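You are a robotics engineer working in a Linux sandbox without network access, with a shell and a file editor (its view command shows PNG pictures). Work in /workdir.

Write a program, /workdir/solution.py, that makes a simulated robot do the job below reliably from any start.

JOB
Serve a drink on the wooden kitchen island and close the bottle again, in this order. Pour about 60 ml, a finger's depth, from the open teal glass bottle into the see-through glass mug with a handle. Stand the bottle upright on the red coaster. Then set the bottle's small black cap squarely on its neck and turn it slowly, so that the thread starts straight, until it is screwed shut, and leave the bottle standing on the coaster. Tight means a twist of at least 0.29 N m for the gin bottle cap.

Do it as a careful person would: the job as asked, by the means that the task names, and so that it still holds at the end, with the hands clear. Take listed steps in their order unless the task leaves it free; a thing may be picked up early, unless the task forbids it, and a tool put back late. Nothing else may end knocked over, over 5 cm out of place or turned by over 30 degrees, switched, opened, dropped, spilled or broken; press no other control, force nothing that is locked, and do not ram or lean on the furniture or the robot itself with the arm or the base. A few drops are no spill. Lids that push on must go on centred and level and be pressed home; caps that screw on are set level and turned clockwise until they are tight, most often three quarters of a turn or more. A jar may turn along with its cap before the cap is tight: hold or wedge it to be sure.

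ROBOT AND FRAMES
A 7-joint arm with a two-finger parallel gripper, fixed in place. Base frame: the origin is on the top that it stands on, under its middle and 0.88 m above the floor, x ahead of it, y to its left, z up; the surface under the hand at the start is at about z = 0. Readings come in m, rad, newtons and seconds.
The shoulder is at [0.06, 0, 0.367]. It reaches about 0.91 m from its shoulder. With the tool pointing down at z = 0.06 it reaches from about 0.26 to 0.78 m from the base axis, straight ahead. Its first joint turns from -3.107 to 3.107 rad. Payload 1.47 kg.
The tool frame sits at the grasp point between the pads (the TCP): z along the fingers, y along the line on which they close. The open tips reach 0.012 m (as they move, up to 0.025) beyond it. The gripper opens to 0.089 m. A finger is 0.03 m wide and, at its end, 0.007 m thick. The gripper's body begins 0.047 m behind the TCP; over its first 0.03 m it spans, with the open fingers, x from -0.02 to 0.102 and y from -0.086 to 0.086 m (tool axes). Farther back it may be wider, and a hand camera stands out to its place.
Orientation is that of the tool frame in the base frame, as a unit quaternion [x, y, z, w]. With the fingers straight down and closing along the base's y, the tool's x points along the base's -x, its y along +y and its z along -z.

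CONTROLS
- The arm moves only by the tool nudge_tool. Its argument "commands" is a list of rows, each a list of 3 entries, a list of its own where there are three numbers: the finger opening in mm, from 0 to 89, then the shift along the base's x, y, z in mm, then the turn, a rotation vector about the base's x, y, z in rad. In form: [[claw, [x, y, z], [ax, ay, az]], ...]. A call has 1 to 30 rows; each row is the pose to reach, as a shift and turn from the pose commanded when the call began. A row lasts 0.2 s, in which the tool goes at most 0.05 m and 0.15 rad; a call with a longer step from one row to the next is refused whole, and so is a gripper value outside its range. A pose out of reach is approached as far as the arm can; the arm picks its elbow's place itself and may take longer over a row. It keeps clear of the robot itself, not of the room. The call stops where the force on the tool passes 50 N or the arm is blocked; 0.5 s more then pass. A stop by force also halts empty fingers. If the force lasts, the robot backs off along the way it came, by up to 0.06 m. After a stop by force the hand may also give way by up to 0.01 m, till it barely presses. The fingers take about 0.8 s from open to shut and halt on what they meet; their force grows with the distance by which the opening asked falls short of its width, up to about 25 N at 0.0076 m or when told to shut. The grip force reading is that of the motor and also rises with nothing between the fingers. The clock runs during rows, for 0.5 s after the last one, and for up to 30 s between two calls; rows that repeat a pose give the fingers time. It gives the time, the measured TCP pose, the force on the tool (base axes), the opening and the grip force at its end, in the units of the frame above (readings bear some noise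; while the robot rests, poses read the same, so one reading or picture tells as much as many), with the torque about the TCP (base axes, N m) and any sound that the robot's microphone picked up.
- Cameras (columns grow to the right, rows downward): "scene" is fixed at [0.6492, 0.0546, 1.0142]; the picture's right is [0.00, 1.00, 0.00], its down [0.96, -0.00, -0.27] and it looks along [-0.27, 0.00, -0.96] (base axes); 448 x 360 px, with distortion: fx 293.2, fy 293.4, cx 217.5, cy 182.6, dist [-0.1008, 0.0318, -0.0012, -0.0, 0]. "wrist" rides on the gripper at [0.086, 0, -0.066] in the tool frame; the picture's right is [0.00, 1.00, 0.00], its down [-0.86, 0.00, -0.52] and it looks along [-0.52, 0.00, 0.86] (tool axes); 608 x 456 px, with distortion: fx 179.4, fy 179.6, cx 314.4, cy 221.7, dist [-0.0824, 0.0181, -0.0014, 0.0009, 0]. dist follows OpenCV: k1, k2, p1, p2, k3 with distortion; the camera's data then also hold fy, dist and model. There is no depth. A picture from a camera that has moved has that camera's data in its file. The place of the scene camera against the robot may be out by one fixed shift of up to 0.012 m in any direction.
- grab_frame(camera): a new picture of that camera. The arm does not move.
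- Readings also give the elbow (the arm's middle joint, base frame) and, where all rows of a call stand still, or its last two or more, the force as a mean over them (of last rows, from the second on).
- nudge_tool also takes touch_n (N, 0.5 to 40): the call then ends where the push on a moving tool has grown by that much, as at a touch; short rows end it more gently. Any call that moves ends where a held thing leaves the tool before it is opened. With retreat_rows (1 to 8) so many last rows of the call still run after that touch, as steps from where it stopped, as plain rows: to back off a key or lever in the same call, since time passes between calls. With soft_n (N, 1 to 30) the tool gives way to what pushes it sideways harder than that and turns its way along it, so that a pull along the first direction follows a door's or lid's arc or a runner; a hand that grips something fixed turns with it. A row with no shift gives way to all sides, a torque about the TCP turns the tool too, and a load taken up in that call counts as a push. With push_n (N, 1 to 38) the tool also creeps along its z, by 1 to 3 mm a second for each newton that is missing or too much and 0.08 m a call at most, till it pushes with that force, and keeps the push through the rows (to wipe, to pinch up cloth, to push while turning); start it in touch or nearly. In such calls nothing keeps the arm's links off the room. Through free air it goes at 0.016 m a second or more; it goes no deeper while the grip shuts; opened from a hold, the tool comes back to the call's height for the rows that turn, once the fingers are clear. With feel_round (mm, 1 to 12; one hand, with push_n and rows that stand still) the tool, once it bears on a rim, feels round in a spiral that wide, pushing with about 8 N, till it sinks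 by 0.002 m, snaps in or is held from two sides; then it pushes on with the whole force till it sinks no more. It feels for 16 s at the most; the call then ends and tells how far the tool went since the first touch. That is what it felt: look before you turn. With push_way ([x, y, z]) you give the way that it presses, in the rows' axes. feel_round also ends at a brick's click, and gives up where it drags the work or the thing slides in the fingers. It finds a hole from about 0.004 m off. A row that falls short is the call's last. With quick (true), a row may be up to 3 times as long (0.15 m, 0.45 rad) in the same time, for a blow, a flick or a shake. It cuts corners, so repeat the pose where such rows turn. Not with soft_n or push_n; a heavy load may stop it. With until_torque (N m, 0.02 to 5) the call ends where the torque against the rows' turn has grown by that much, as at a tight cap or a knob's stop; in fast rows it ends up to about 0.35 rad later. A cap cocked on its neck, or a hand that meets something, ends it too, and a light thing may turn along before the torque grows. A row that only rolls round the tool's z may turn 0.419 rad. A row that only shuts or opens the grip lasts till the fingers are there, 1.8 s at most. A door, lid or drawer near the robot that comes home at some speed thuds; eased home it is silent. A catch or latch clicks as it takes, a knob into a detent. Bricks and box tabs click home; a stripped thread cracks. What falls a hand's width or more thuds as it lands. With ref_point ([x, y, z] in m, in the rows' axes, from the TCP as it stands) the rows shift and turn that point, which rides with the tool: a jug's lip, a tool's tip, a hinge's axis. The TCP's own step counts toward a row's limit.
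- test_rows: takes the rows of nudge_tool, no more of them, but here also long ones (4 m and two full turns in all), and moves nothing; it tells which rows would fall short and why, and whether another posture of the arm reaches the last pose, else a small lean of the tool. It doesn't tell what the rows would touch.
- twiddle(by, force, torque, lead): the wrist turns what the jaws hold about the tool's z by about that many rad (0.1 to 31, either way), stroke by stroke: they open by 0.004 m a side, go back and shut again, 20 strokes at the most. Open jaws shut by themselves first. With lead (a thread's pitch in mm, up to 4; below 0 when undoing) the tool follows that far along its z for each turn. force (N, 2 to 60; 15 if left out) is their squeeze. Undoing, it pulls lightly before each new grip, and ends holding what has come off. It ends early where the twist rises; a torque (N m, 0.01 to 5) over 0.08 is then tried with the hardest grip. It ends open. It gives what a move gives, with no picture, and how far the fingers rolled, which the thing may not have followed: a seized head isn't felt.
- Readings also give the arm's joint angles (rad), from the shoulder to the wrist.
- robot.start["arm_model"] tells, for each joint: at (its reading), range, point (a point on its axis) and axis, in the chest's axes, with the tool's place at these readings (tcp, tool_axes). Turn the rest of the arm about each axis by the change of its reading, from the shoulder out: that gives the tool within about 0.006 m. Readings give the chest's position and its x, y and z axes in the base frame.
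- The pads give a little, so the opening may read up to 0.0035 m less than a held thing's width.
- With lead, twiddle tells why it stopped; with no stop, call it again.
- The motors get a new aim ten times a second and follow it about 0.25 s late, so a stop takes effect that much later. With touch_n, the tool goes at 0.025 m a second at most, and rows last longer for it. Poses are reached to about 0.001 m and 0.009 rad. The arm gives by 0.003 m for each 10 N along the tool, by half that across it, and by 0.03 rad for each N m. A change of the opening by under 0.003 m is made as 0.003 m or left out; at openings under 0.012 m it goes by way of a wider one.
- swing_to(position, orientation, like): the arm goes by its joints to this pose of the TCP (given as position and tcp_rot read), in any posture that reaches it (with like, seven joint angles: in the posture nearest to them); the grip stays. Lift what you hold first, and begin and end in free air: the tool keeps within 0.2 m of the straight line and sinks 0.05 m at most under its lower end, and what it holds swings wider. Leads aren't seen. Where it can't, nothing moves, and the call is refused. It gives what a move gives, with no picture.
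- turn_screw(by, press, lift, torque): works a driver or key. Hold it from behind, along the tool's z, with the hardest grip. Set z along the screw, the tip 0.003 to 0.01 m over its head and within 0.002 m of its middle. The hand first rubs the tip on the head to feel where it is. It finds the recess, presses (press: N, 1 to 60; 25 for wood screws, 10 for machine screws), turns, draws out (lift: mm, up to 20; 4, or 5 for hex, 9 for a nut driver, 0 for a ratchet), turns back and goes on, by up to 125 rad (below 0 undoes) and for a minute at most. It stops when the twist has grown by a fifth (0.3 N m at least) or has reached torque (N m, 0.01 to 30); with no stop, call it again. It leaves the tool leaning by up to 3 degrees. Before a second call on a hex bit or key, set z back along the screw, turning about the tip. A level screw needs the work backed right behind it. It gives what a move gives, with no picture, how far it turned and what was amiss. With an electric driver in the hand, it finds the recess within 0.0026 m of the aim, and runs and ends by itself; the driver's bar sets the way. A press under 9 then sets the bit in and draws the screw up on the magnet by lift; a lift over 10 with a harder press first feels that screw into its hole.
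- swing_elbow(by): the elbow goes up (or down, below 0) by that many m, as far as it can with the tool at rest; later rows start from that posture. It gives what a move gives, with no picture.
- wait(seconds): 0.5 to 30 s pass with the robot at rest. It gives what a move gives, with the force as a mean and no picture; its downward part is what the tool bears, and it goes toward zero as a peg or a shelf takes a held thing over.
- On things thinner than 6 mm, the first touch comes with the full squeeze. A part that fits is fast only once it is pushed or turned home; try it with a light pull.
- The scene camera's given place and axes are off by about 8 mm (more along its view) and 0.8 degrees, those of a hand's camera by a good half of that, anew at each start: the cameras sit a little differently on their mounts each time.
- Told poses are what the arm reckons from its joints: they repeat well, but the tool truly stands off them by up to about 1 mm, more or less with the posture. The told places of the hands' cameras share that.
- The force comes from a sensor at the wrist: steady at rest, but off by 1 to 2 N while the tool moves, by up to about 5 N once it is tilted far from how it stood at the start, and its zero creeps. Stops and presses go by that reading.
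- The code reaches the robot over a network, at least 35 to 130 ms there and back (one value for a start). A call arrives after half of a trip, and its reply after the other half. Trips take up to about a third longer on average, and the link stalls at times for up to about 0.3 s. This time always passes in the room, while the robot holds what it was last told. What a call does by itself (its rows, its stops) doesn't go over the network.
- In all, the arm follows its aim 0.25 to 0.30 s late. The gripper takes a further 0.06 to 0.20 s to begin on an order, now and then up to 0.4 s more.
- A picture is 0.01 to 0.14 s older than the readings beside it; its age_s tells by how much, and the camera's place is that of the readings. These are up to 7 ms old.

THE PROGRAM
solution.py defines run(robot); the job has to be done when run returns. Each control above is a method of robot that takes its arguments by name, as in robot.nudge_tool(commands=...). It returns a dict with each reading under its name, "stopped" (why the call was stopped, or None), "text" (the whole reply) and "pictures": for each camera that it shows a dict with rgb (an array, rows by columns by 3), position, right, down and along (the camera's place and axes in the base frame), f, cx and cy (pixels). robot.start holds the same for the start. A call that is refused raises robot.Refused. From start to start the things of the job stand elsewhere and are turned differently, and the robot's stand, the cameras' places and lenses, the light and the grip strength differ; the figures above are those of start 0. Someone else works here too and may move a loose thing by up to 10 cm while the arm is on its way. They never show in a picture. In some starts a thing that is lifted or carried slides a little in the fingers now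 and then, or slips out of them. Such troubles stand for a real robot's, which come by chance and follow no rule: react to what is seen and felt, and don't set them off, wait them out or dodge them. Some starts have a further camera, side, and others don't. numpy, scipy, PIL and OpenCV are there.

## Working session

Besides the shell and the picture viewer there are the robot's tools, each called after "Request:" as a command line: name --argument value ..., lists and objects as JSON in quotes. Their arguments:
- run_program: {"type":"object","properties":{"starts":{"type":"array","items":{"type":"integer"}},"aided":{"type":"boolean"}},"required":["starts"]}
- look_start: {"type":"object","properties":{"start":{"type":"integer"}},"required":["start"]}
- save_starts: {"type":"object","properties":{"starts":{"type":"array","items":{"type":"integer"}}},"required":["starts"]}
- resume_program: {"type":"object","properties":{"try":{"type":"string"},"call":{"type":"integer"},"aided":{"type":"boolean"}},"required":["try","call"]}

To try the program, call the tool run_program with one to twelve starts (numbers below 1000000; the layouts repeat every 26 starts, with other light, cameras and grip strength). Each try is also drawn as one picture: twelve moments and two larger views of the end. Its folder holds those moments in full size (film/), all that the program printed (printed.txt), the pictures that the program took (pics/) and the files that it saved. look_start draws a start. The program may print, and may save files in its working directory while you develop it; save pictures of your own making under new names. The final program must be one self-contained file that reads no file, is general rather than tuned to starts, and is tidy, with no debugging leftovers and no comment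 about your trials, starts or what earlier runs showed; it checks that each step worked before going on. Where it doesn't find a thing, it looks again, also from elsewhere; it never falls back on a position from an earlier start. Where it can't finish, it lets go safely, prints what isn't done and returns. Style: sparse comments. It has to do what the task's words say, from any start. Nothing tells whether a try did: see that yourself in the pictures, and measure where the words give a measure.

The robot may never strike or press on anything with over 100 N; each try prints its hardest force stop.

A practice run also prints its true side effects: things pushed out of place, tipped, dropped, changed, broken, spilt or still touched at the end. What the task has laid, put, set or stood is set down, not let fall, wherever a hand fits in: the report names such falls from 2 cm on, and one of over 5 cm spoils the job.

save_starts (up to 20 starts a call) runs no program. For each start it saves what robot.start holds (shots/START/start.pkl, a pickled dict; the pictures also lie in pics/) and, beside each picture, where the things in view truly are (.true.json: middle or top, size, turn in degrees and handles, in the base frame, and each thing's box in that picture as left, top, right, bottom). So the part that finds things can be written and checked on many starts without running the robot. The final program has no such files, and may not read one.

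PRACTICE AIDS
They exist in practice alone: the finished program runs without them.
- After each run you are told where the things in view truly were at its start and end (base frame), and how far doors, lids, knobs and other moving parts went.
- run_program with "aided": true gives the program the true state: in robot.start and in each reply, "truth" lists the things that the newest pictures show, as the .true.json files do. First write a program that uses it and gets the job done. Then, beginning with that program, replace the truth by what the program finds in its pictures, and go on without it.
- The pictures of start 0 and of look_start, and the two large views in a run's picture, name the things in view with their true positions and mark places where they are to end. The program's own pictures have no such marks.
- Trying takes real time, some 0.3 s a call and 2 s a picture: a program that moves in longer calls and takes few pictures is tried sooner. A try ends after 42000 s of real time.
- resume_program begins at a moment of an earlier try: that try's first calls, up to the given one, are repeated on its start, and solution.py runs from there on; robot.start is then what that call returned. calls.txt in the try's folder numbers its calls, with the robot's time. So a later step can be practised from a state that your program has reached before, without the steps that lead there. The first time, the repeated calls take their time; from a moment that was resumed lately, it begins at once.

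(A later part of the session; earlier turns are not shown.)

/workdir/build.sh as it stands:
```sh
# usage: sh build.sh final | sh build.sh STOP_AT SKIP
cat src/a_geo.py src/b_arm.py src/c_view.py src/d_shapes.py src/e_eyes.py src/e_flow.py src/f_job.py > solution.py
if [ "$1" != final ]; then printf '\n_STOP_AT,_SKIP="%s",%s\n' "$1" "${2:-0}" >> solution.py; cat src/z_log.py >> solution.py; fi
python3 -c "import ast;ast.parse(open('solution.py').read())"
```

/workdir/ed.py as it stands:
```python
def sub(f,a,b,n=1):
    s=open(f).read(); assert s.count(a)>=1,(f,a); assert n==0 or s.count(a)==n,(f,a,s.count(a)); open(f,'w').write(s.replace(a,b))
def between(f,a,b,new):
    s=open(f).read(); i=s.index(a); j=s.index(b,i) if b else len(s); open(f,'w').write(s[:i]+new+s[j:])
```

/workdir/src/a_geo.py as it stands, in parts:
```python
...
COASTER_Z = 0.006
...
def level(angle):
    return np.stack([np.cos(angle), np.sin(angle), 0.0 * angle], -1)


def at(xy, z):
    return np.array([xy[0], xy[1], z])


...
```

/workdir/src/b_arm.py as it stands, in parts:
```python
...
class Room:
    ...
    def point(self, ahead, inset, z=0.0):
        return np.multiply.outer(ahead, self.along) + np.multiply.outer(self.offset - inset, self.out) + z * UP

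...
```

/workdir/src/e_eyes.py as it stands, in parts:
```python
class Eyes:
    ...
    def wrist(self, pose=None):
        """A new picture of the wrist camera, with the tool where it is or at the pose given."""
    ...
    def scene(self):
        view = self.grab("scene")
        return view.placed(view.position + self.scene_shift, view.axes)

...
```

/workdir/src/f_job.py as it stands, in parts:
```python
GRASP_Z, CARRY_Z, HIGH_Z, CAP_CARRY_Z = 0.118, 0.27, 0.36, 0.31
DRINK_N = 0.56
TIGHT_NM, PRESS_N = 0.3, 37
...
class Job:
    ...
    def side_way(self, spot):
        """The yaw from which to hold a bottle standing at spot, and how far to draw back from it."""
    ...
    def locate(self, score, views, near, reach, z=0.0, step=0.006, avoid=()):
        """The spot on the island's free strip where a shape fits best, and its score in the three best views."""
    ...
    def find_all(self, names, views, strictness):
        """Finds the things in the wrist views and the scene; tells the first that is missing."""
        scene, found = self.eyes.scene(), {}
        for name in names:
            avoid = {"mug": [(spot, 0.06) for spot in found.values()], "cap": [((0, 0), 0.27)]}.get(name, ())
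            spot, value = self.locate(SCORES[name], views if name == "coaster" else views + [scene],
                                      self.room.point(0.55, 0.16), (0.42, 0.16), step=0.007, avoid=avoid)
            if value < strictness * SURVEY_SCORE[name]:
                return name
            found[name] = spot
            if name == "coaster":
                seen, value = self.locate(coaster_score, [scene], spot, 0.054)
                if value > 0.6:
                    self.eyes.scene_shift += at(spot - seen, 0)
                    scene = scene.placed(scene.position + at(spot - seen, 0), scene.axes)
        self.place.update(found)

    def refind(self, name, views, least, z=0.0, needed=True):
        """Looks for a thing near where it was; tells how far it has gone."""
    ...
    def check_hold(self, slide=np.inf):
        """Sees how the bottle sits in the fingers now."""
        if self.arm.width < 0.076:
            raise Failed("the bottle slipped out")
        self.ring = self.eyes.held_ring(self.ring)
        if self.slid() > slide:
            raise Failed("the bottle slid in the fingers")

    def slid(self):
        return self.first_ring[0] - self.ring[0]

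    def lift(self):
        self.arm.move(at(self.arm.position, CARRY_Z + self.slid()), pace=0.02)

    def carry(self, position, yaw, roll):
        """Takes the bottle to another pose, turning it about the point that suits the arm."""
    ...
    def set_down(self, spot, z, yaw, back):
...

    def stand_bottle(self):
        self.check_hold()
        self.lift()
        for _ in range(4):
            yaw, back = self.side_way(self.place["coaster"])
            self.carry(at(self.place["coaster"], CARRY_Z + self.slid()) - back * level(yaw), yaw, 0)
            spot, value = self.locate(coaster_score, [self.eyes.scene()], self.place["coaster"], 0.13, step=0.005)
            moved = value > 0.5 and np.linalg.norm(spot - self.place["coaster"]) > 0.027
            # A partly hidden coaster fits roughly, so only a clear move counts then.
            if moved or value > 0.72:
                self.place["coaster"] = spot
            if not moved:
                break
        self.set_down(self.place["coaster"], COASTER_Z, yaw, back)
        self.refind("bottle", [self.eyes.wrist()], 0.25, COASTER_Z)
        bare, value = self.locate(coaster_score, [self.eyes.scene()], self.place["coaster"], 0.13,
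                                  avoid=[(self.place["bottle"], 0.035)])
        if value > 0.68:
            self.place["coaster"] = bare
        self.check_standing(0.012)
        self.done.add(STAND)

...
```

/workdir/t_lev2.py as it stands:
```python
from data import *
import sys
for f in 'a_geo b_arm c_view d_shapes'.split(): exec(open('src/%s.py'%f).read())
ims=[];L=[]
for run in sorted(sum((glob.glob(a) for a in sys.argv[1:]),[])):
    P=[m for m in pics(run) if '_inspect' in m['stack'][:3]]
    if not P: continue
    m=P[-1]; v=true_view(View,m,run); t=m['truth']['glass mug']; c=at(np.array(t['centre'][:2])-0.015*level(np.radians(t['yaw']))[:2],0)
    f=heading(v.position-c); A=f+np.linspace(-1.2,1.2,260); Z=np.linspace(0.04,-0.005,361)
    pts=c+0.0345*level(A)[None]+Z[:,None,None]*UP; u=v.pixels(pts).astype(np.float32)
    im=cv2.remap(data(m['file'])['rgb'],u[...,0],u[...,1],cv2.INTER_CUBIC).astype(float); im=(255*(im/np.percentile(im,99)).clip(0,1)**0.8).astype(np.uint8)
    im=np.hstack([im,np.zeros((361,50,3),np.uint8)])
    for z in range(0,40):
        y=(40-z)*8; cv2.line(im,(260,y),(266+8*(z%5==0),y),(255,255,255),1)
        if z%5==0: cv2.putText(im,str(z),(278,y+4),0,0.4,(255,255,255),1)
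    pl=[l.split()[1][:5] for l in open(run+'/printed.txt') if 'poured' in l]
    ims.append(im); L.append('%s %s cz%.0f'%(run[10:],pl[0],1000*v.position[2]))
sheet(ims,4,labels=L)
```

View /workdir/view/m.png

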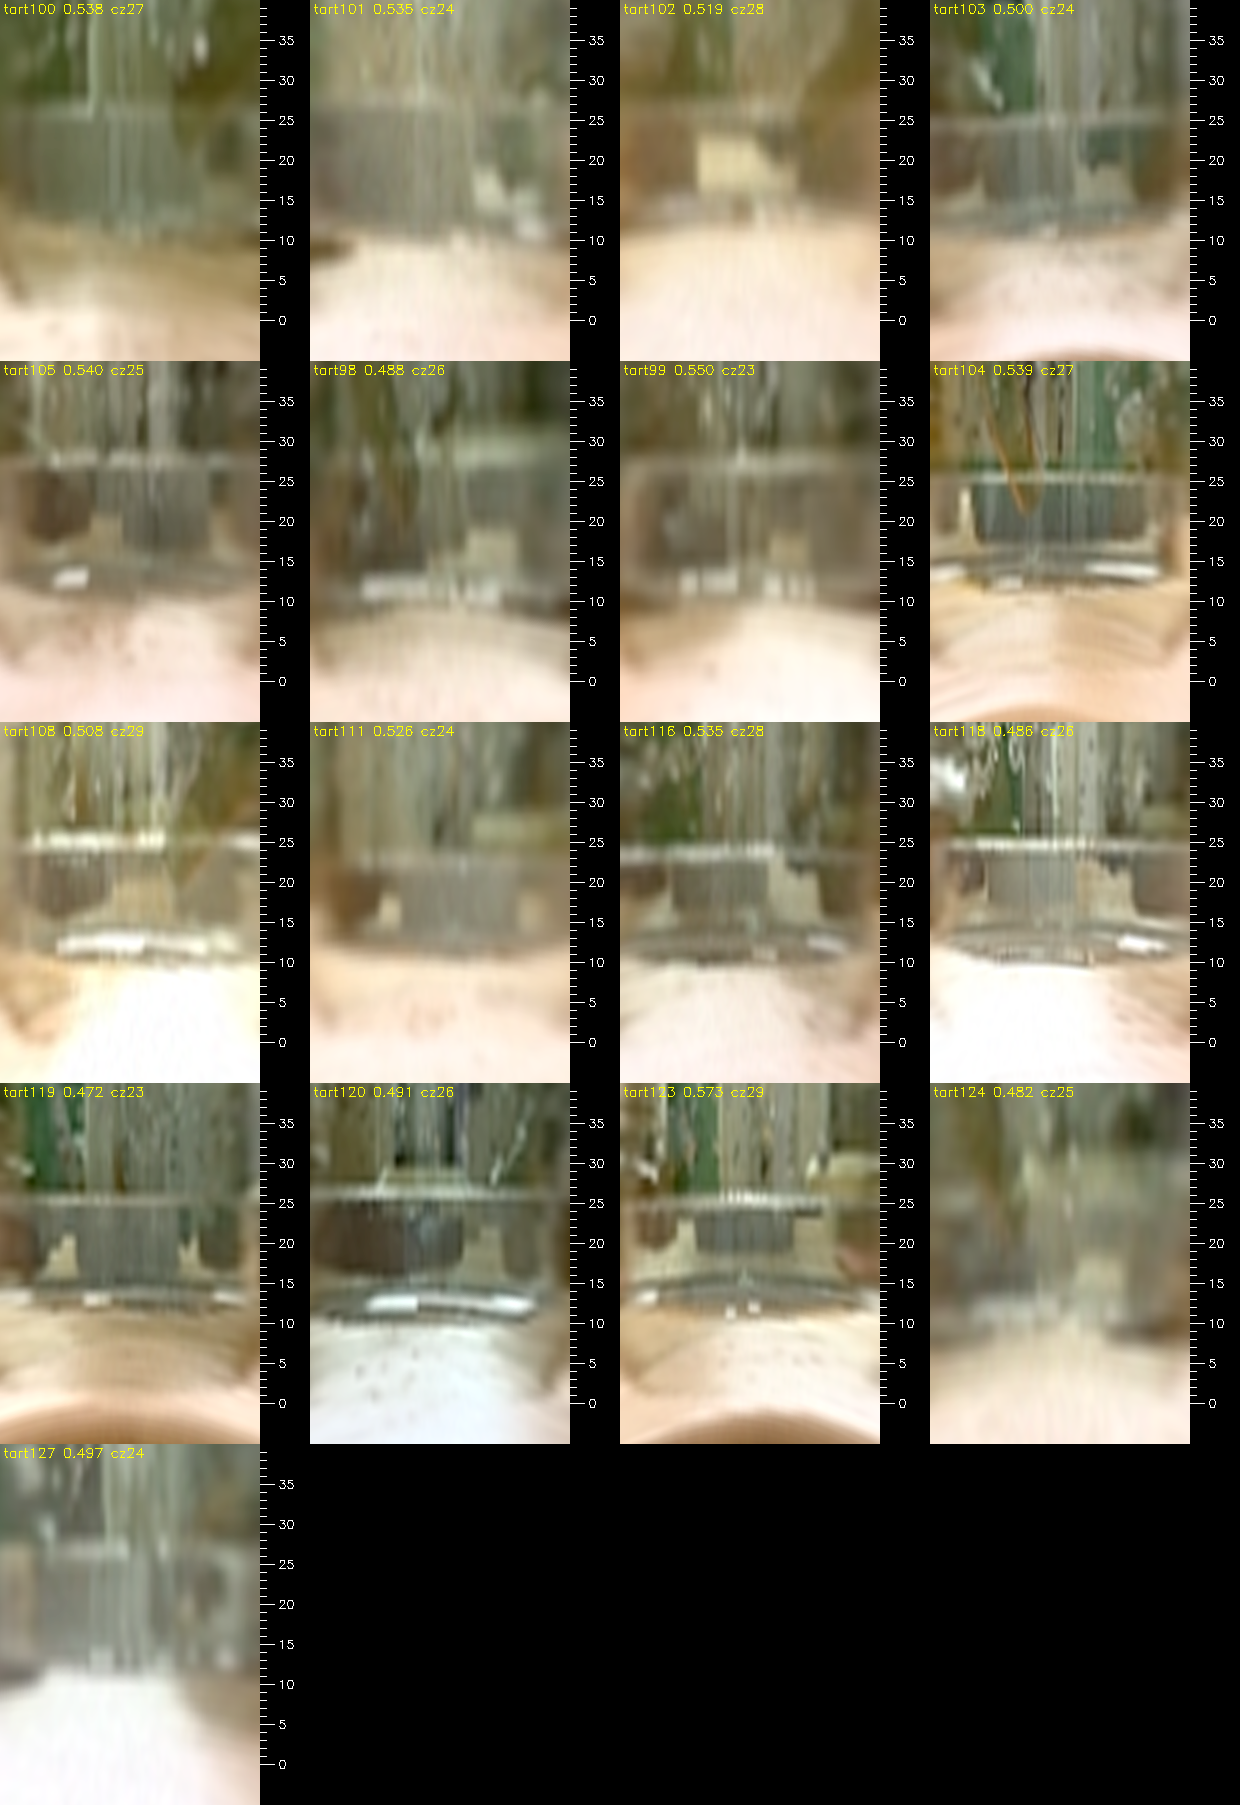

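```bash
cd /workdir; python3 - <<'E'
from ed import *
p='src/f_job.py'
between(p,"    def stand_bottle(self):","        self.refind(\"bottle\", [self.eyes.wrist()], 0.25, COASTER_Z)\n        bare",'''    def come_to_coaster(self):
        yaw, back = self.side_way(self.place["coaster"])
        self.carry(at(self.place["coaster"], CARRY_Z + self.slid()) - back * level(yaw), yaw, 0)
        return yaw, back

    def stand_bottle(self):
        """Where the coaster is hidden or has moved, looks for it again with the bottle held aside."""
        self.check_hold()
        self.lift()
        way = self.come_to_coaster()
        spot, value = self.locate(coaster_score, [self.eyes.scene()], self.place["coaster"], 0.13, step=0.005)
        if value > 0.72 and np.linalg.norm(spot - self.place["coaster"]) < 0.03:
            self.place["coaster"] = spot
        else:
            self.carry(self.room.point(0.5, -0.11, CARRY_Z + self.slid()), self.room.yaw - 1.3, 0)
            self.refind("coaster", [self.eyes.scene()], 0.65, needed=False)
            way = self.come_to_coaster()
        self.set_down(self.place["coaster"], COASTER_Z, *way)
''')
sub(p,'''            if name == "coaster":
                seen''','''            if name == "coaster" and not self.place:
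                seen''')
sub(p,'DRINK_N = 0.56','DRINK_N = 0.575')
E
sed -n '/def come_to_coaster/,/# Pouring/p' src/f_job.py; sh build.sh moved 0
```

```text
    def come_to_coaster(self):
        yaw, back = self.side_way(self.place["coaster"])
        self.carry(at(self.place["coaster"], CARRY_Z + self.slid()) - back * level(yaw), yaw, 0)
        return yaw, back

    def stand_bottle(self):
        """Where the coaster is hidden or has moved, looks for it again with the bottle held aside."""
        self.check_hold()
        self.lift()
        way = self.come_to_coaster()
        spot, value = self.locate(coaster_score, [self.eyes.scene()], self.place["coaster"], 0.13, step=0.005)
        if value > 0.72 and np.linalg.norm(spot - self.place["coaster"]) < 0.03:
            self.place["coaster"] = spot
        else:
            self.carry(self.room.point(0.5, -0.11, CARRY_Z + self.slid()), self.room.yaw - 1.3, 0)
            self.refind("coaster", [self.eyes.scene()], 0.65, needed=False)
            way = self.come_to_coaster()
        self.set_down(self.place["coaster"], COASTER_Z, *way)
        self.refind("bottle", [self.eyes.wrist()], 0.25, COASTER_Z)
        bare, value = self.locate(coaster_score, [self.eyes.scene()], self.place["coaster"], 0.13,
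                                  avoid=[(self.place["bottle"], 0.035)])
        if value > 0.68:
            self.place["coaster"] = bare
        self.check_standing(0.012)
        self.done.add(STAND)

    # Pouring
```

Request:
run_program --starts '[118,130,145,150,153,134,149,141]' --aided true

```text
start 118: the program ran to its end; ended at 186 s after 132 calls; force stops 0; side effects: none; picture: runs/038_start118/film.png
truly, at the start (base frame, m): gin bottle middle [0.603, 0.084, 0.122], turned 32.0 degrees; glass mug middle [0.388, 0.07, 0.05], turned -28.0 degrees; coaster middle [0.487, -0.049, 0.003], turned -88.0 degrees; blender lid middle [0.35, -0.45, 0.3], turned 180.0 degrees; blender jug middle [0.325, -0.45, 0.203], turned -180.0 degrees; blender rotor middle [0.35, -0.45, 0.127], turned to -0.0 degrees (shut 0.0, open 360.0); milk jug middle [0.26, -0.162, 0.065], turned 90.0 degrees; mixer head middle [0.69, -0.441, 0.247], turned to -0.0 degrees (shut 0.0, open 52.0); strawberry middle [0.417, -0.195, 0.017], turned -13.0 degrees; blender speed dial middle [0.35, -0.362, 0.048], turned to 0.0 degrees (shut 0.0, open 120.0); strawberry middle [0.378, -0.189, 0.017], turned 1.0 degrees; strawberry middle [0.425, -0.161, 0.016], turned 22.0 degrees
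truly, at the end (base frame, m): gin bottle middle [0.486, -0.051, 0.127], turned -75.0 degrees; glass mug middle [0.388, 0.07, 0.05], turned -28.0 degrees; coaster middle [0.488, -0.049, 0.003], turned -90.0 degrees; gin bottle cap middle [0.486, -0.051, 0.24], turned 9.0 degrees; strawberry middle [0.452, -0.141, 0.015], turned -105.0 degrees; strawberry middle [0.425, -0.161, 0.016], turned 22.0 degrees; strawberry middle [0.373, -0.139, 0.015], turned -3.0 degrees; punnet middle [0.42, -0.17, 0.015], turned 0.0 degrees; strawberry middle [0.417, -0.195, 0.017], turned -13.0 degrees; milk jug middle [0.26, -0.162, 0.065], turned 90.0 degrees; strawberry middle [0.461, -0.194, 0.016], turned -20.0 degrees; strawberry middle [0.378, -0.189, 0.017], turned 1.0 degrees; cream jug middle [0.59, -0.173, 0.045], turned 90.0 degrees; teaspoon middle [0.69, -0.18, 0.004], turned 85.0 degrees; blender speed dial middle [0.35, -0.362, 0.048], turned to 0.0 degrees (shut 0.0, open 120.0); blender jug middle [0.325, -0.45, 0.203], turned -180.0 degrees
truly, parts that move: blender rotor turns from 0 (shut) to 360 (open) degrees: -0 at the start, -0 to -0 on the way, -0 at the end; mixer head turns from 0 (shut) to 52 (open) degrees: -0 at the start, -0 to -0 on the way, -0 at the end; blender speed dial turns from 0 (shut) to 120 (open) degrees: 0 at the start, 0 to 0 on the way, 0 at the end; mixer whisk turns from 0 (shut) to 360 (open) degrees: -0 at the start, -0 to -0 on the way, -0 at the end

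start 130: the program ran to its end; ended at 212 s after 151 calls; force stops 0; side effects: none; picture: runs/038_start130/film.png
truly, at the start (base frame, m): gin bottle middle [0.638, 0.043, 0.122], turned -86.0 degrees; glass mug middle [0.376, 0.108, 0.05], turned 84.0 degrees; coaster middle [0.507, -0.016, 0.003], turned -93.0 degrees; milk jug middle [0.26, -0.162, 0.065], turned 90.0 degrees; strawberry middle [0.373, -0.139, 0.015], turned -3.0 degrees; strawberry middle [0.425, -0.161, 0.016], turned 22.0 degrees; strawberry middle [0.452, -0.141, 0.015], turned -105.0 degrees; blender lid middle [0.35, -0.45, 0.3], turned 180.0 degrees; strawberry middle [0.378, -0.189, 0.017], turned 1.0 degrees; strawberry middle [0.417, -0.195, 0.017], turned -13.0 degrees; punnet middle [0.42, -0.17, 0.015], turned 0.0 degrees; strawberry middle [0.461, -0.194, 0.016], turned -20.0 degrees; cream jug middle [0.59, -0.173, 0.045], turned 90.0 degrees; blender jug middle [0.325, -0.45, 0.203], turned -180.0 degrees
truly, at the end (base frame, m): gin bottle middle [0.512, -0.008, 0.127], turned -179.0 degrees; glass mug middle [0.376, 0.108, 0.05], turned 84.0 degrees; coaster middle [0.508, -0.016, 0.003], turned -95.0 degrees; gin bottle cap middle [0.512, -0.008, 0.24], turned 23.0 degrees; strawberry middle [0.452, -0.141, 0.015], turned -105.0 degrees; strawberry middle [0.425, -0.161, 0.016], turned 22.0 degrees; strawberry middle [0.373, -0.139, 0.015], turned -3.0 degrees; cream jug middle [0.59, -0.173, 0.045], turned 90.0 degrees; punnet middle [0.42, -0.17, 0.015], turned 0.0 degrees; strawberry middle [0.461, -0.194, 0.016], turned -20.0 degrees; strawberry middle [0.417, -0.195, 0.017], turned -13.0 degrees; strawberry middle [0.378, -0.189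, 0.017], turned 1.0 degrees; milk jug middle [0.26, -0.162, 0.065], turned 90.0 degrees; teaspoon middle [0.69, -0.18, 0.004], turned 85.0 degrees
truly, parts that move: mixer whisk turns from 0 (shut) to 360 (open) degrees: -0 at the start, -0 to -0 on the way, -0 at the end; blender speed dial turns from 0 (shut) to 120 (open) degrees: 0 at the start, 0 to 0 on the way, 0 at the end

start 145: the program ran to its end; ended at 192 s after 136 calls; force stops 0; side effects: none; picture: runs/038_start145/film.png
truly, at the start (base frame, m): gin bottle middle [0.492, -0.399, 0.122], turned 76.0 degrees; glass mug middle [0.206, -0.062, 0.05], turned -66.0 degrees; coaster middle [0.29, -0.205, 0.003], turned -49.0 degrees
truly, at the end (base frame, m): gin bottle middle [0.291, -0.205, 0.128], turned -33.0 degrees; glass mug middle [0.206, -0.062, 0.05], turned -66.0 degrees; coaster middle [0.29, -0.205, 0.003], turned -51.0 degrees; gin bottle cap middle [0.291, -0.205, 0.241], turned -42.0 degrees; milk jug middle [0.034, -0.263, 0.065], turned 45.0 degrees; strawberry middle [0.13, -0.327, 0.015], turned -48.0 degrees; strawberry middle [0.184, -0.384, 0.015], turned -150.0 degrees; strawberry middle [0.152, -0.379, 0.016], turned -23.0 degrees; punnet middle [0.141, -0.382, 0.015], turned -45.0 degrees; strawberry middle [0.098, -0.366, 0.017], turned -44.0 degrees; strawberry middle [0.122, -0.398, 0.017], turned -58.0 degrees; strawberry middle [0.153, -0.428, 0.016], turned -65.0 degrees; cream jug middle [0.26, -0.504, 0.045], turned 45.0 degrees
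truly, parts that move: mixer head turns from 0 (shut) to 52 (open) degrees: -0 at the start, -0 to -0 on the way, -0 at the end; mixer whisk turns from 0 (shut) to 360 (open) degrees: -0 at the start, -0 to -0 on the way, -0 at the end

start 150: the program ran to its end; ended at 225 s after 157 calls; force stops 0; side effects: none; picture: runs/038_start150/film.png
truly, at the start (base frame, m): gin bottle middle [0.584, -0.629, 0.122], turned 135.0 degrees; glass mug middle [0.157, -0.181, 0.05], turned 13.0 degrees; coaster middle [0.371, -0.264, 0.003], turned 77.0 degrees
truly, at the end (base frame, m): gin bottle middle [0.373, -0.27, 0.127], turned 26.0 degrees; glass mug middle [0.157, -0.181, 0.05], turned 13.0 degrees; coaster middle [0.372, -0.264, 0.003], turned 75.0 degrees; gin bottle cap middle [0.373, -0.27, 0.24], turned -15.0 degrees; strawberry middle [0.165, -0.362, 0.015], turned -48.0 degrees; strawberry middle [0.22, -0.419, 0.015], turned -150.0 degrees; strawberry middle [0.187, -0.414, 0.016], turned -23.0 degrees; milk jug middle [0.069, -0.299, 0.065], turned 45.0 degrees; punnet middle [0.177, -0.417, 0.015], turned -45.0 degrees; strawberry middle [0.134, -0.401, 0.017], turned -44.0 degrees; strawberry middle [0.157, -0.433, 0.017], turned -58.0 degrees; strawberry middle [0.189, -0.463, 0.016], turned -65.0 degrees; cream jug middle [0.295, -0.539, 0.045], turned 45.0 degrees
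truly, parts that move: mixer whisk turns from 0 (shut) to 360 (open) degrees: -0 at the start, -0 to -0 on the way, -0 at the end; waffle iron lid turns from 0 (shut) to 95 (open) degrees: -0 at the start, -0 to -0 on the way, -0 at the end; waffle iron switch turns from -7 (shut) to 7 (open) degrees: -7 at the start, -7 to -7 on the way, -7 at the end; mixer head turns from 0 (shut) to 52 (open) degrees: -0 at the start, -0 to -0 on the way, -0 at the end

start 153: the program ran to its end; ended at 194 s after 138 calls; force stops 0; side effects: none; picture: runs/038_start153/film.png
truly, at the start (base frame, m): gin bottle middle [0.487, 0.417, 0.122], turned 128.0 degrees; glass mug middle [0.22, 0.189, 0.05], turned -124.0 degrees; coaster middle [0.27, 0.356, 0.003], turned -140.0 degrees
truly, at the end (base frame, m): gin bottle middle [0.269, 0.358, 0.127], turned 65.0 degrees; glass mug middle [0.22, 0.189, 0.05], turned -124.0 degrees; coaster middle [0.271, 0.357, 0.003], turned -142.0 degrees; gin bottle cap middle [0.269, 0.358, 0.24], turned 78.0 degrees; strawberry middle [0.384, 0.184, 0.015], turned -60.0 degrees; strawberry middle [0.327, 0.13, 0.015], turned 42.0 degrees; strawberry middle [0.379, 0.152, 0.016], turned 67.0 degrees; punnet middle [0.382, 0.141, 0.015], turned 45.0 degrees; milk jug middle [0.263, 0.034, 0.065], turned 135.0 degrees; cream jug middle [0.504, 0.26, 0.045], turned 135.0 degrees; strawberry middle [0.398, 0.122, 0.017], turned 32.0 degrees; strawberry middle [0.428, 0.153, 0.016], turned 25.0 degrees; strawberry middle [0.366, 0.098, 0.017], turned 46.0 degrees
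truly, parts that move: mixer whisk turns from 0 (shut) to 360 (open) degrees: -0 at the start, -0 to -0 on the way, -0 at the end; mixer head turns from 0 (shut) to 52 (open) degrees: -0 at the start, -0 to -0 on the way, -0 at the end

start 134: the program ran to its end; ended at 190 s after 131 calls; force stops 0; side effects: none; picture: runs/038_start134/film.png
truly, at the start (base frame, m): gin bottle middle [0.643, -0.053, 0.122], turned -87.0 degrees; glass mug middle [0.273, 0.06, 0.05], turned 94.0 degrees; coaster middle [0.662, 0.082, 0.003], turned 124.0 degrees; blender lid middle [0.35, -0.45, 0.3], turned 180.0 degrees; blender jug middle [0.325, -0.45, 0.203], turned -180.0 degrees; blender rotor middle [0.35, -0.45, 0.127], turned to -0.0 degrees (shut 0.0, open 360.0); milk jug middle [0.26, -0.162, 0.065], turned 90.0 degrees; blender speed dial middle [0.35, -0.362, 0.048], turned to 0.0 degrees (shut 0.0, open 120.0); mixer head middle [0.69, -0.441, 0.247], turned to -0.0 degrees (shut 0.0, open 52.0); strawberry middle [0.417, -0.195, 0.017], turned -13.0 degrees; strawberry middle [0.378, -0.189, 0.017], turned 1.0 degrees; strawberry middle [0.461, -0.194, 0.016], turned -20.0 degrees; strawberry middle [0.425, -0.161, 0.016], turned 22.0 degrees; strawberry middle [0.373, -0.139, 0.015], turned -3.0 degrees; punnet middle [0.42, -0.17, 0.015], turned 0.0 degrees; strawberry middle [0.452, -0.141, 0.015], turned -105.0 degrees
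truly, at the end (base frame, m): gin bottle middle [0.665, 0.075, 0.127], turned -140.0 degrees; glass mug middle [0.273, 0.06, 0.05], turned 94.0 degrees; coaster middle [0.662, 0.082, 0.003], turned 121.0 degrees; gin bottle cap middle [0.665, 0.075, 0.24], turned -47.0 degrees; cream jug middle [0.59, -0.173, 0.045], turned 90.0 degrees; teaspoon middle [0.69, -0.18, 0.004], turned 85.0 degrees; strawberry middle [0.452, -0.141, 0.015], turned -105.0 degrees; strawberry middle [0.425, -0.161, 0.016], turned 22.0 degrees; strawberry middle [0.461, -0.194, 0.016], turned -20.0 degrees; fork middle [0.745, -0.2, 0.002], turned 92.0 degrees; punnet middle [0.42, -0.17, 0.015], turned 0.0 degrees; strawberry middle [0.373, -0.139, 0.015], turned -3.0 degrees; strawberry middle [0.417, -0.195, 0.017], turned -13.0 degrees
truly, parts that move: blender rotor turns from 0 (shut) to 360 (open) degrees: -0 at the start, -0 to -0 on the way, -0 at the end; blender speed dial turns from 0 (shut) to 120 (open) degrees: 0 at the start, 0 to 0 on the way, 0 at the end; mixer head turns from 0 (shut) to 52 (open) degrees: -0 at the start, -0 to -0 on the way, -0 at the end; mixer whisk turns from 0 (shut) to 360 (open) degrees: -0 at the start, -0 to -0 on the way, -0 at the end

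start 149: the program ran to its end; ended at 196 s after 131 calls; force stops 0; side effects: none; picture: runs/038_start149/film.png
truly, at the start (base frame, m): gin bottle middle [0.637, 0.037, 0.122], turned -63.0 degrees; glass mug middle [0.305, 0.102, 0.05], turned -27.0 degrees; coaster middle [0.369, -0.049, 0.003], turned 97.0 degrees
truly, at the end (base frame, m): gin bottle middle [0.372, -0.046, 0.127], turned 176.0 degrees; glass mug middle [0.305, 0.102, 0.05], turned -27.0 degrees; coaster middle [0.37, -0.049, 0.003], turned 94.0 degrees; gin bottle cap middle [0.372, -0.046, 0.24], turned 16.0 degrees; milk jug middle [0.26, -0.162, 0.065], turned 90.0 degrees; strawberry middle [0.373, -0.139, 0.015], turned -3.0 degrees; strawberry middle [0.425, -0.161, 0.016], turned 22.0 degrees; strawberry middle [0.378, -0.189, 0.017], turned 1.0 degrees; strawberry middle [0.452, -0.141, 0.015], turned -105.0 degrees; punnet middle [0.42, -0.17, 0.015], turned 0.0 degrees; strawberry middle [0.417, -0.195, 0.017], turned -13.0 degrees; strawberry middle [0.461, -0.194, 0.016], turned -20.0 degrees; coffee pad middle [0.107, -0.174, 0.009], turned -1.0 degrees; cream jug middle [0.59, -0.173, 0.045], turned 90.0 degrees; blender lid middle [0.35, -0.45, 0.3], turned 180.0 degrees; pad tray middle [0.09, -0.17, 0.009], turned 0.0 degrees
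truly, parts that move: mixer whisk turns from 0 (shut) to 360 (open) degrees: -0 at the start, -0 to -0 on the way, -0 at the end; blender speed dial turns from 0 (shut) to 120 (open) degrees: 0 at the start, 0 to 0 on the way, 0 at the end

start 141: the program ran to its end; ended at 272 s after 171 calls; force stops 0; side effects: none; picture: runs/038_start141/film.png
truly, at the start (base frame, m): gin bottle middle [0.772, 0.105, 0.122], turned -92.0 degrees; glass mug middle [0.301, 0.104, 0.05], turned 3.0 degrees; coaster middle [0.524, 0.011, 0.003], turned 88.0 degrees; milk jug middle [0.26, -0.162, 0.065], turned 90.0 degrees; strawberry middle [0.373, -0.139, 0.015], turned -3.0 degrees; strawberry middle [0.452, -0.141, 0.015], turned -105.0 degrees; strawberry middle [0.425, -0.161, 0.016], turned 22.0 degrees; punnet middle [0.42, -0.17, 0.015], turned 0.0 degrees; strawberry middle [0.378, -0.189, 0.017], turned 1.0 degrees; strawberry middle [0.417, -0.195, 0.017], turned -13.0 degrees; strawberry middle [0.461, -0.194, 0.016], turned -20.0 degrees
truly, at the end (base frame, m): gin bottle middle [0.531, 0.006, 0.127], turned 171.0 degrees; glass mug middle [0.301, 0.104, 0.05], turned 3.0 degrees; coaster middle [0.525, 0.011, 0.003], turned 86.0 degrees; gin bottle cap middle [0.531, 0.006, 0.24], turned 77.0 degrees; strawberry middle [0.452, -0.141, 0.015], turned -105.0 degrees; strawberry middle [0.425, -0.161, 0.016], turned 22.0 degrees; cream jug middle [0.59, -0.173, 0.045], turned 90.0 degrees; strawberry middle [0.373, -0.139, 0.015], turned -3.0 degrees; punnet middle [0.42, -0.17, 0.015], turned 0.0 degrees; strawberry middle [0.461, -0.194, 0.016], turned -20.0 degrees; strawberry middle [0.417, -0.195, 0.017], turned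 -13.0 degrees; strawberry middle [0.378, -0.189, 0.017], turned 1.0 degrees; milk jug middle [0.26, -0.162, 0.065], turned 90.0 degrees; teaspoon middle [0.69, -0.18, 0.004], turned 85.0 degrees
truly, parts that move: mixer whisk turns from 0 (shut) to 360 (open) degrees: -0 at the start, -0 to -0 on the way, -0 at the end
```

```bash
cd /workdir; for r in runs/038_*; do echo "--- $r"; grep -E "MOVED coaster|Trouble|Not done|Traceback|^== (turn|free)" $r/printed.txt | cut -c1-120;  awk '/== stand_bottle/{f=1} /== take_cap/{f=0} f&&/ coaster \[/{print}' $r/printed.txt | sed 's/fit 0.*//' | cut -c1-100; done; python3 t_lev2.py 'runs/038*'
```

```text
--- runs/038_start118
MOVED coaster [-0.005 -0.079] skip 0
  > g coaster [ 0.4868 -0.05  ] 0.84 [0.85] err [-0.2 -1. ] 0.0s 
  > _refind2 coaster [ 0.4868 -0.0496] 0.81 [0.82] err [-0.2 -0.6] 0.0s 
  > g coaster [ 0.4165 -0.1679] 0.53 [0.53] err [ -70.5 -118.9] 0.0s 
--- runs/038_start130
MOVED coaster [-0.051  0.032] skip 0
  > g coaster [ 0.5091 -0.0139] 0.83 [0.83] err [2.1 2.1] 0.0s 
  > _refind2 coaster [ 0.5091 -0.0139] 0.83 [0.84] err [2.1 2.1] 0.0s 
  > g coaster [ 0.4187 -0.1627] 0.45 [0.45] err [ -88.3 -146.7] 0.0s 
--- runs/038_start134
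MOVED coaster [ 0.047 -0.017] skip 0
  > g coaster [0.6637 0.0829] 0.90 [0.9] err [1.7 0.9] 0.0s 
  > _refind2 coaster [0.6637 0.0829] 0.89 [0.9] err [1.7 0.9] 0.0s 
  > g coaster [0.6309 0.0608] 0.26 [0.26] err [-31.1 -21.2] 0.0s 
--- runs/038_start141
MOVED coaster [ 0.002 -0.075] skip 0
  > g coaster [0.5253 0.0111] 0.79 [0.8] err [1.3 0.1] 0.0s 
  > _refind2 coaster [0.5253 0.0119] 0.79 [0.8] err [1.3 0.9] 0.0s 
  > g coaster [0.5286 0.0619] 0.29 [0.3] err [ 4.6 50.9] 0.0s 
--- runs/038_start145
MOVED coaster [0.075 0.024] skip 0
  > g coaster [ 0.2929 -0.2043] 0.86 [0.87] err [2.9 0.7] 0.0s 
  > _refind2 coaster [ 0.2917 -0.2054] 0.84 [0.84] err [ 1.7 -0.4] 0.0s 
  > g coaster [ 0.3142 -0.2325] 0.24 [0.24] err [ 24.2 -27.5] 0.0s 
--- runs/038_start149
MOVED coaster [ 0.06  -0.002] skip 0
  > g coaster [ 0.371  -0.0469] 0.83 [0.83] err [2.  2.1] 0.0s 
  > _refind2 coaster [ 0.371  -0.0475] 0.82 [0.83] err [2.  1.5] 0.0s 
  > g coaster [ 0.4096 -0.112 ] 0.51 [0.51] err [ 40.6 -63. ] 0.0s 
--- runs/038_start150
MOVED coaster [ 0.077 -0.043] skip 0
Trouble: the bottle slid in the fingers
  > g coaster [ 0.3723 -0.2684] 0.80 [0.81] err [ 1.3 -4.4] 0.0s 
  > g coaster [ 0.4146 -0.2782] 0.29 [0.29] err [ 43.6 -14.2] 0.0s 
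--- runs/038_start153
MOVED coaster [-0.052 -0.062] skip 0
  > g coaster [0.2698 0.3574] 0.86 [0.87] err [-0.2  1.4] 0.0s 
  > _refind2 coaster [0.2698 0.3574] 0.86 [0.87] err [-0.2  1.4] 0.0s 
  > g coaster [0.1774 0.2562] 0.21 [0.21] err [-92.6 -99.8] 0.0s 
```

View /workdir/view/m.png

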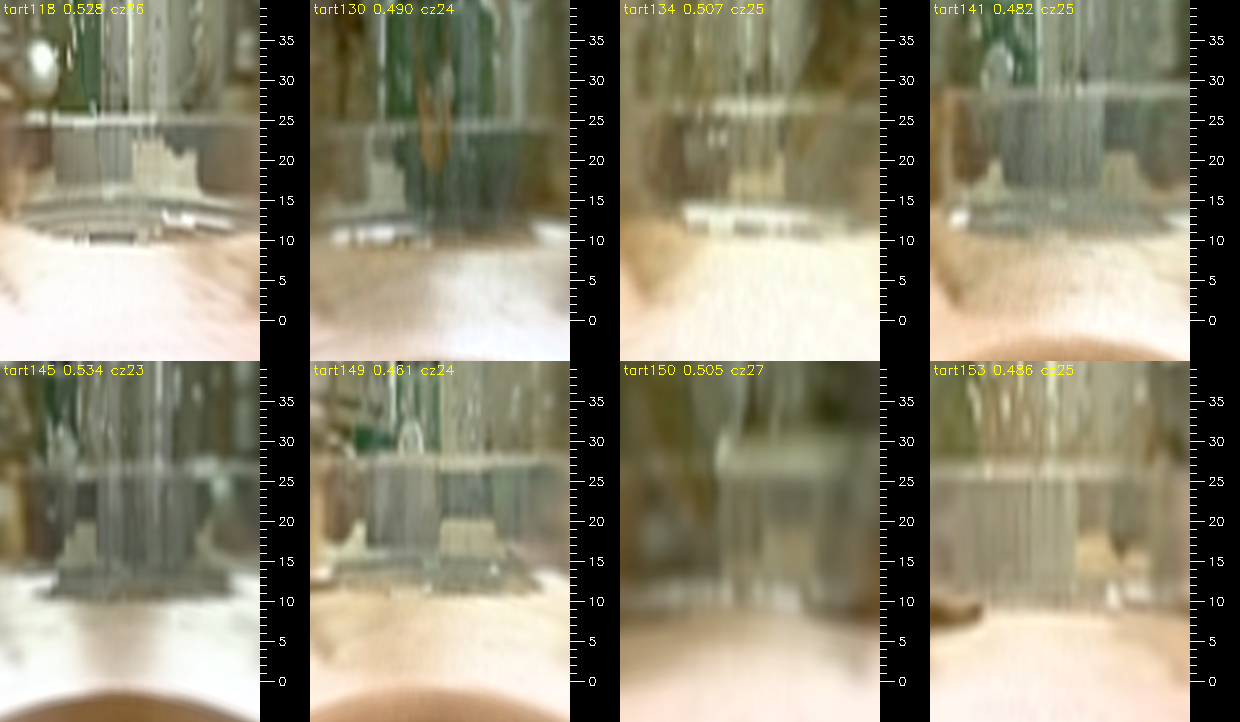

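```bash
cd /workdir; grep -v '^$' runs/038_start141/printed.txt | awk '/^==/{print $0, t} /^ #/{t=$1" "$3}'; grep -c "> contact" runs/03[678]_*/printed.txt | awk -F: '{printf "%s ", $2}'; echo; grep -v '^$' runs/038_start141/printed.txt | awk '/== set_cap/{f=1} /== screw/{f=0} f' | grep -E "contact|stopped|neck" | sed -E 's/ T \[[^]]*\]//; s/ q \[[^]]*\]//; s/fit 0.*//; s/stopped.*//' | cut -c1-170
```

```text
== survey 
== take_bottle #5 9.2
== pour #22 29.1
== meter #31 44.0
== stand_bottle #51 67.3
== take_cap #72 100.8
== set_cap #83 119.6
== screw_cap #135 212.1
== tighten #147 240.5
0 0 2 4 0 0 1 0 4 2 0 0 0 0 1 2 2 0 2 6 1 9 0 2 2 1 
  > set_cap neck [0.5263 0.0067] 1.38 [1.38] err [-0.7  0.7] 0.0s 
 #88 nudge 127.8 [0.5274, 0.0068, 0.2698] F [-0.2, -0.2, 0.9] w 0.034 g 28.0  B[0.527, 0.006, 0.127] y-124.0 t0 K[0.525, 0.007, 0.261] y52.0 t3 in[-4, 0, 8] 
  > contact [  6. -25.]
 #93 nudge 136.2 [0.5273, 0.0065, 0.2673] F [0.5, 0.1, 0.3] w 0.034 g 27.8  K[0.525, 0.007, 0.26] y52.0 t3 in[-4, -1, 7] 
  > contact [ 14. -16.]
 #98 nudge 145.1 [0.5273, 0.0052, 0.2651] F [0.1, 0.5, 0.1] w 0.034 g 27.8  K[0.524, 0.006, 0.26] y52.0 t4 in[-4, -1, 4] 
  > contact [ 9. 18.]
 #103 nudge 153.9 [0.5276, 0.0056, 0.2649] F [-0.4, 0.3, 0.4] w 0.034 g 27.7  K[0.525, 0.006, 0.26] y52.0 t4 in[-4, 0, 4] 
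  > contact [-1. -7.]
 #108 nudge 162.8 [0.5267, 0.0054, 0.2652] F [-0.2, 0.4, 0.4] w 0.034 g 28.3  B[0.528, 0.006, 0.127] y-124.0 t0 K[0.524, 0.006, 0.261] y52.0 t4 in[-3, -1, 4] 
  > contact [-7. 26.]
 #113 nudge 171.8 [0.5273, 0.006, 0.2651] F [-0.2, 0.0, 1.0] w 0.034 g 27.9  K[0.524, 0.006, 0.26] y52.0 t4 in[-4, 0, 4] 
  > contact [13. -5.]
 #118 nudge 180.6 [0.5285, 0.0061, 0.2647] F [0.0, -0.1, 0.2] w 0.034 g 27.4  K[0.525, 0.006, 0.26] y52.0 t4 in[-4, 0, 4] 
  > contact [-0.  3.]
 #123 nudge 189.4 [0.5285, 0.0066, 0.265] F [-0.6, -0.1, 0.6] w 0.034 g 28.5  K[0.525, 0.007, 0.26] y52.0 t4 in[-4, 0, 4] 
  > contact [-3. -7.]
 #128 nudge 198.4 [0.5278, 0.0061, 0.2649] F [-0.2, -0.1, 0.5] w 0.034 g 27.7  K[0.525, 0.006, 0.26] y52.0 t4 in[-4, 0, 4] 
  > contact [ 8. 12.]
 #133 nudge 208.8 [0.5292, 0.006, 0.2481] F [0.1, 0.1, 0.4] w 0.034 g 27.7  B[0.528, 0.006, 0.128] y-124.0 t1 K[0.526, 0.006, 0.244] y52.0 t1 in[-4, 0, 3] 
```

```bash
cd /workdir; rm -rf old/src7; cp -r src old/src7; sh build.sh final; cp solution.py old/final_c.py; wc solution.py; awk 'length>120{print FILENAME": "FNR}' solution.py; diff old/final_b.py solution.py | grep -c '^[<>]'; grep -n -i -E "truth|open\(|pickle|_STOP" solution.py
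```

```text
 1142  6314 54468 solution.py
43
```

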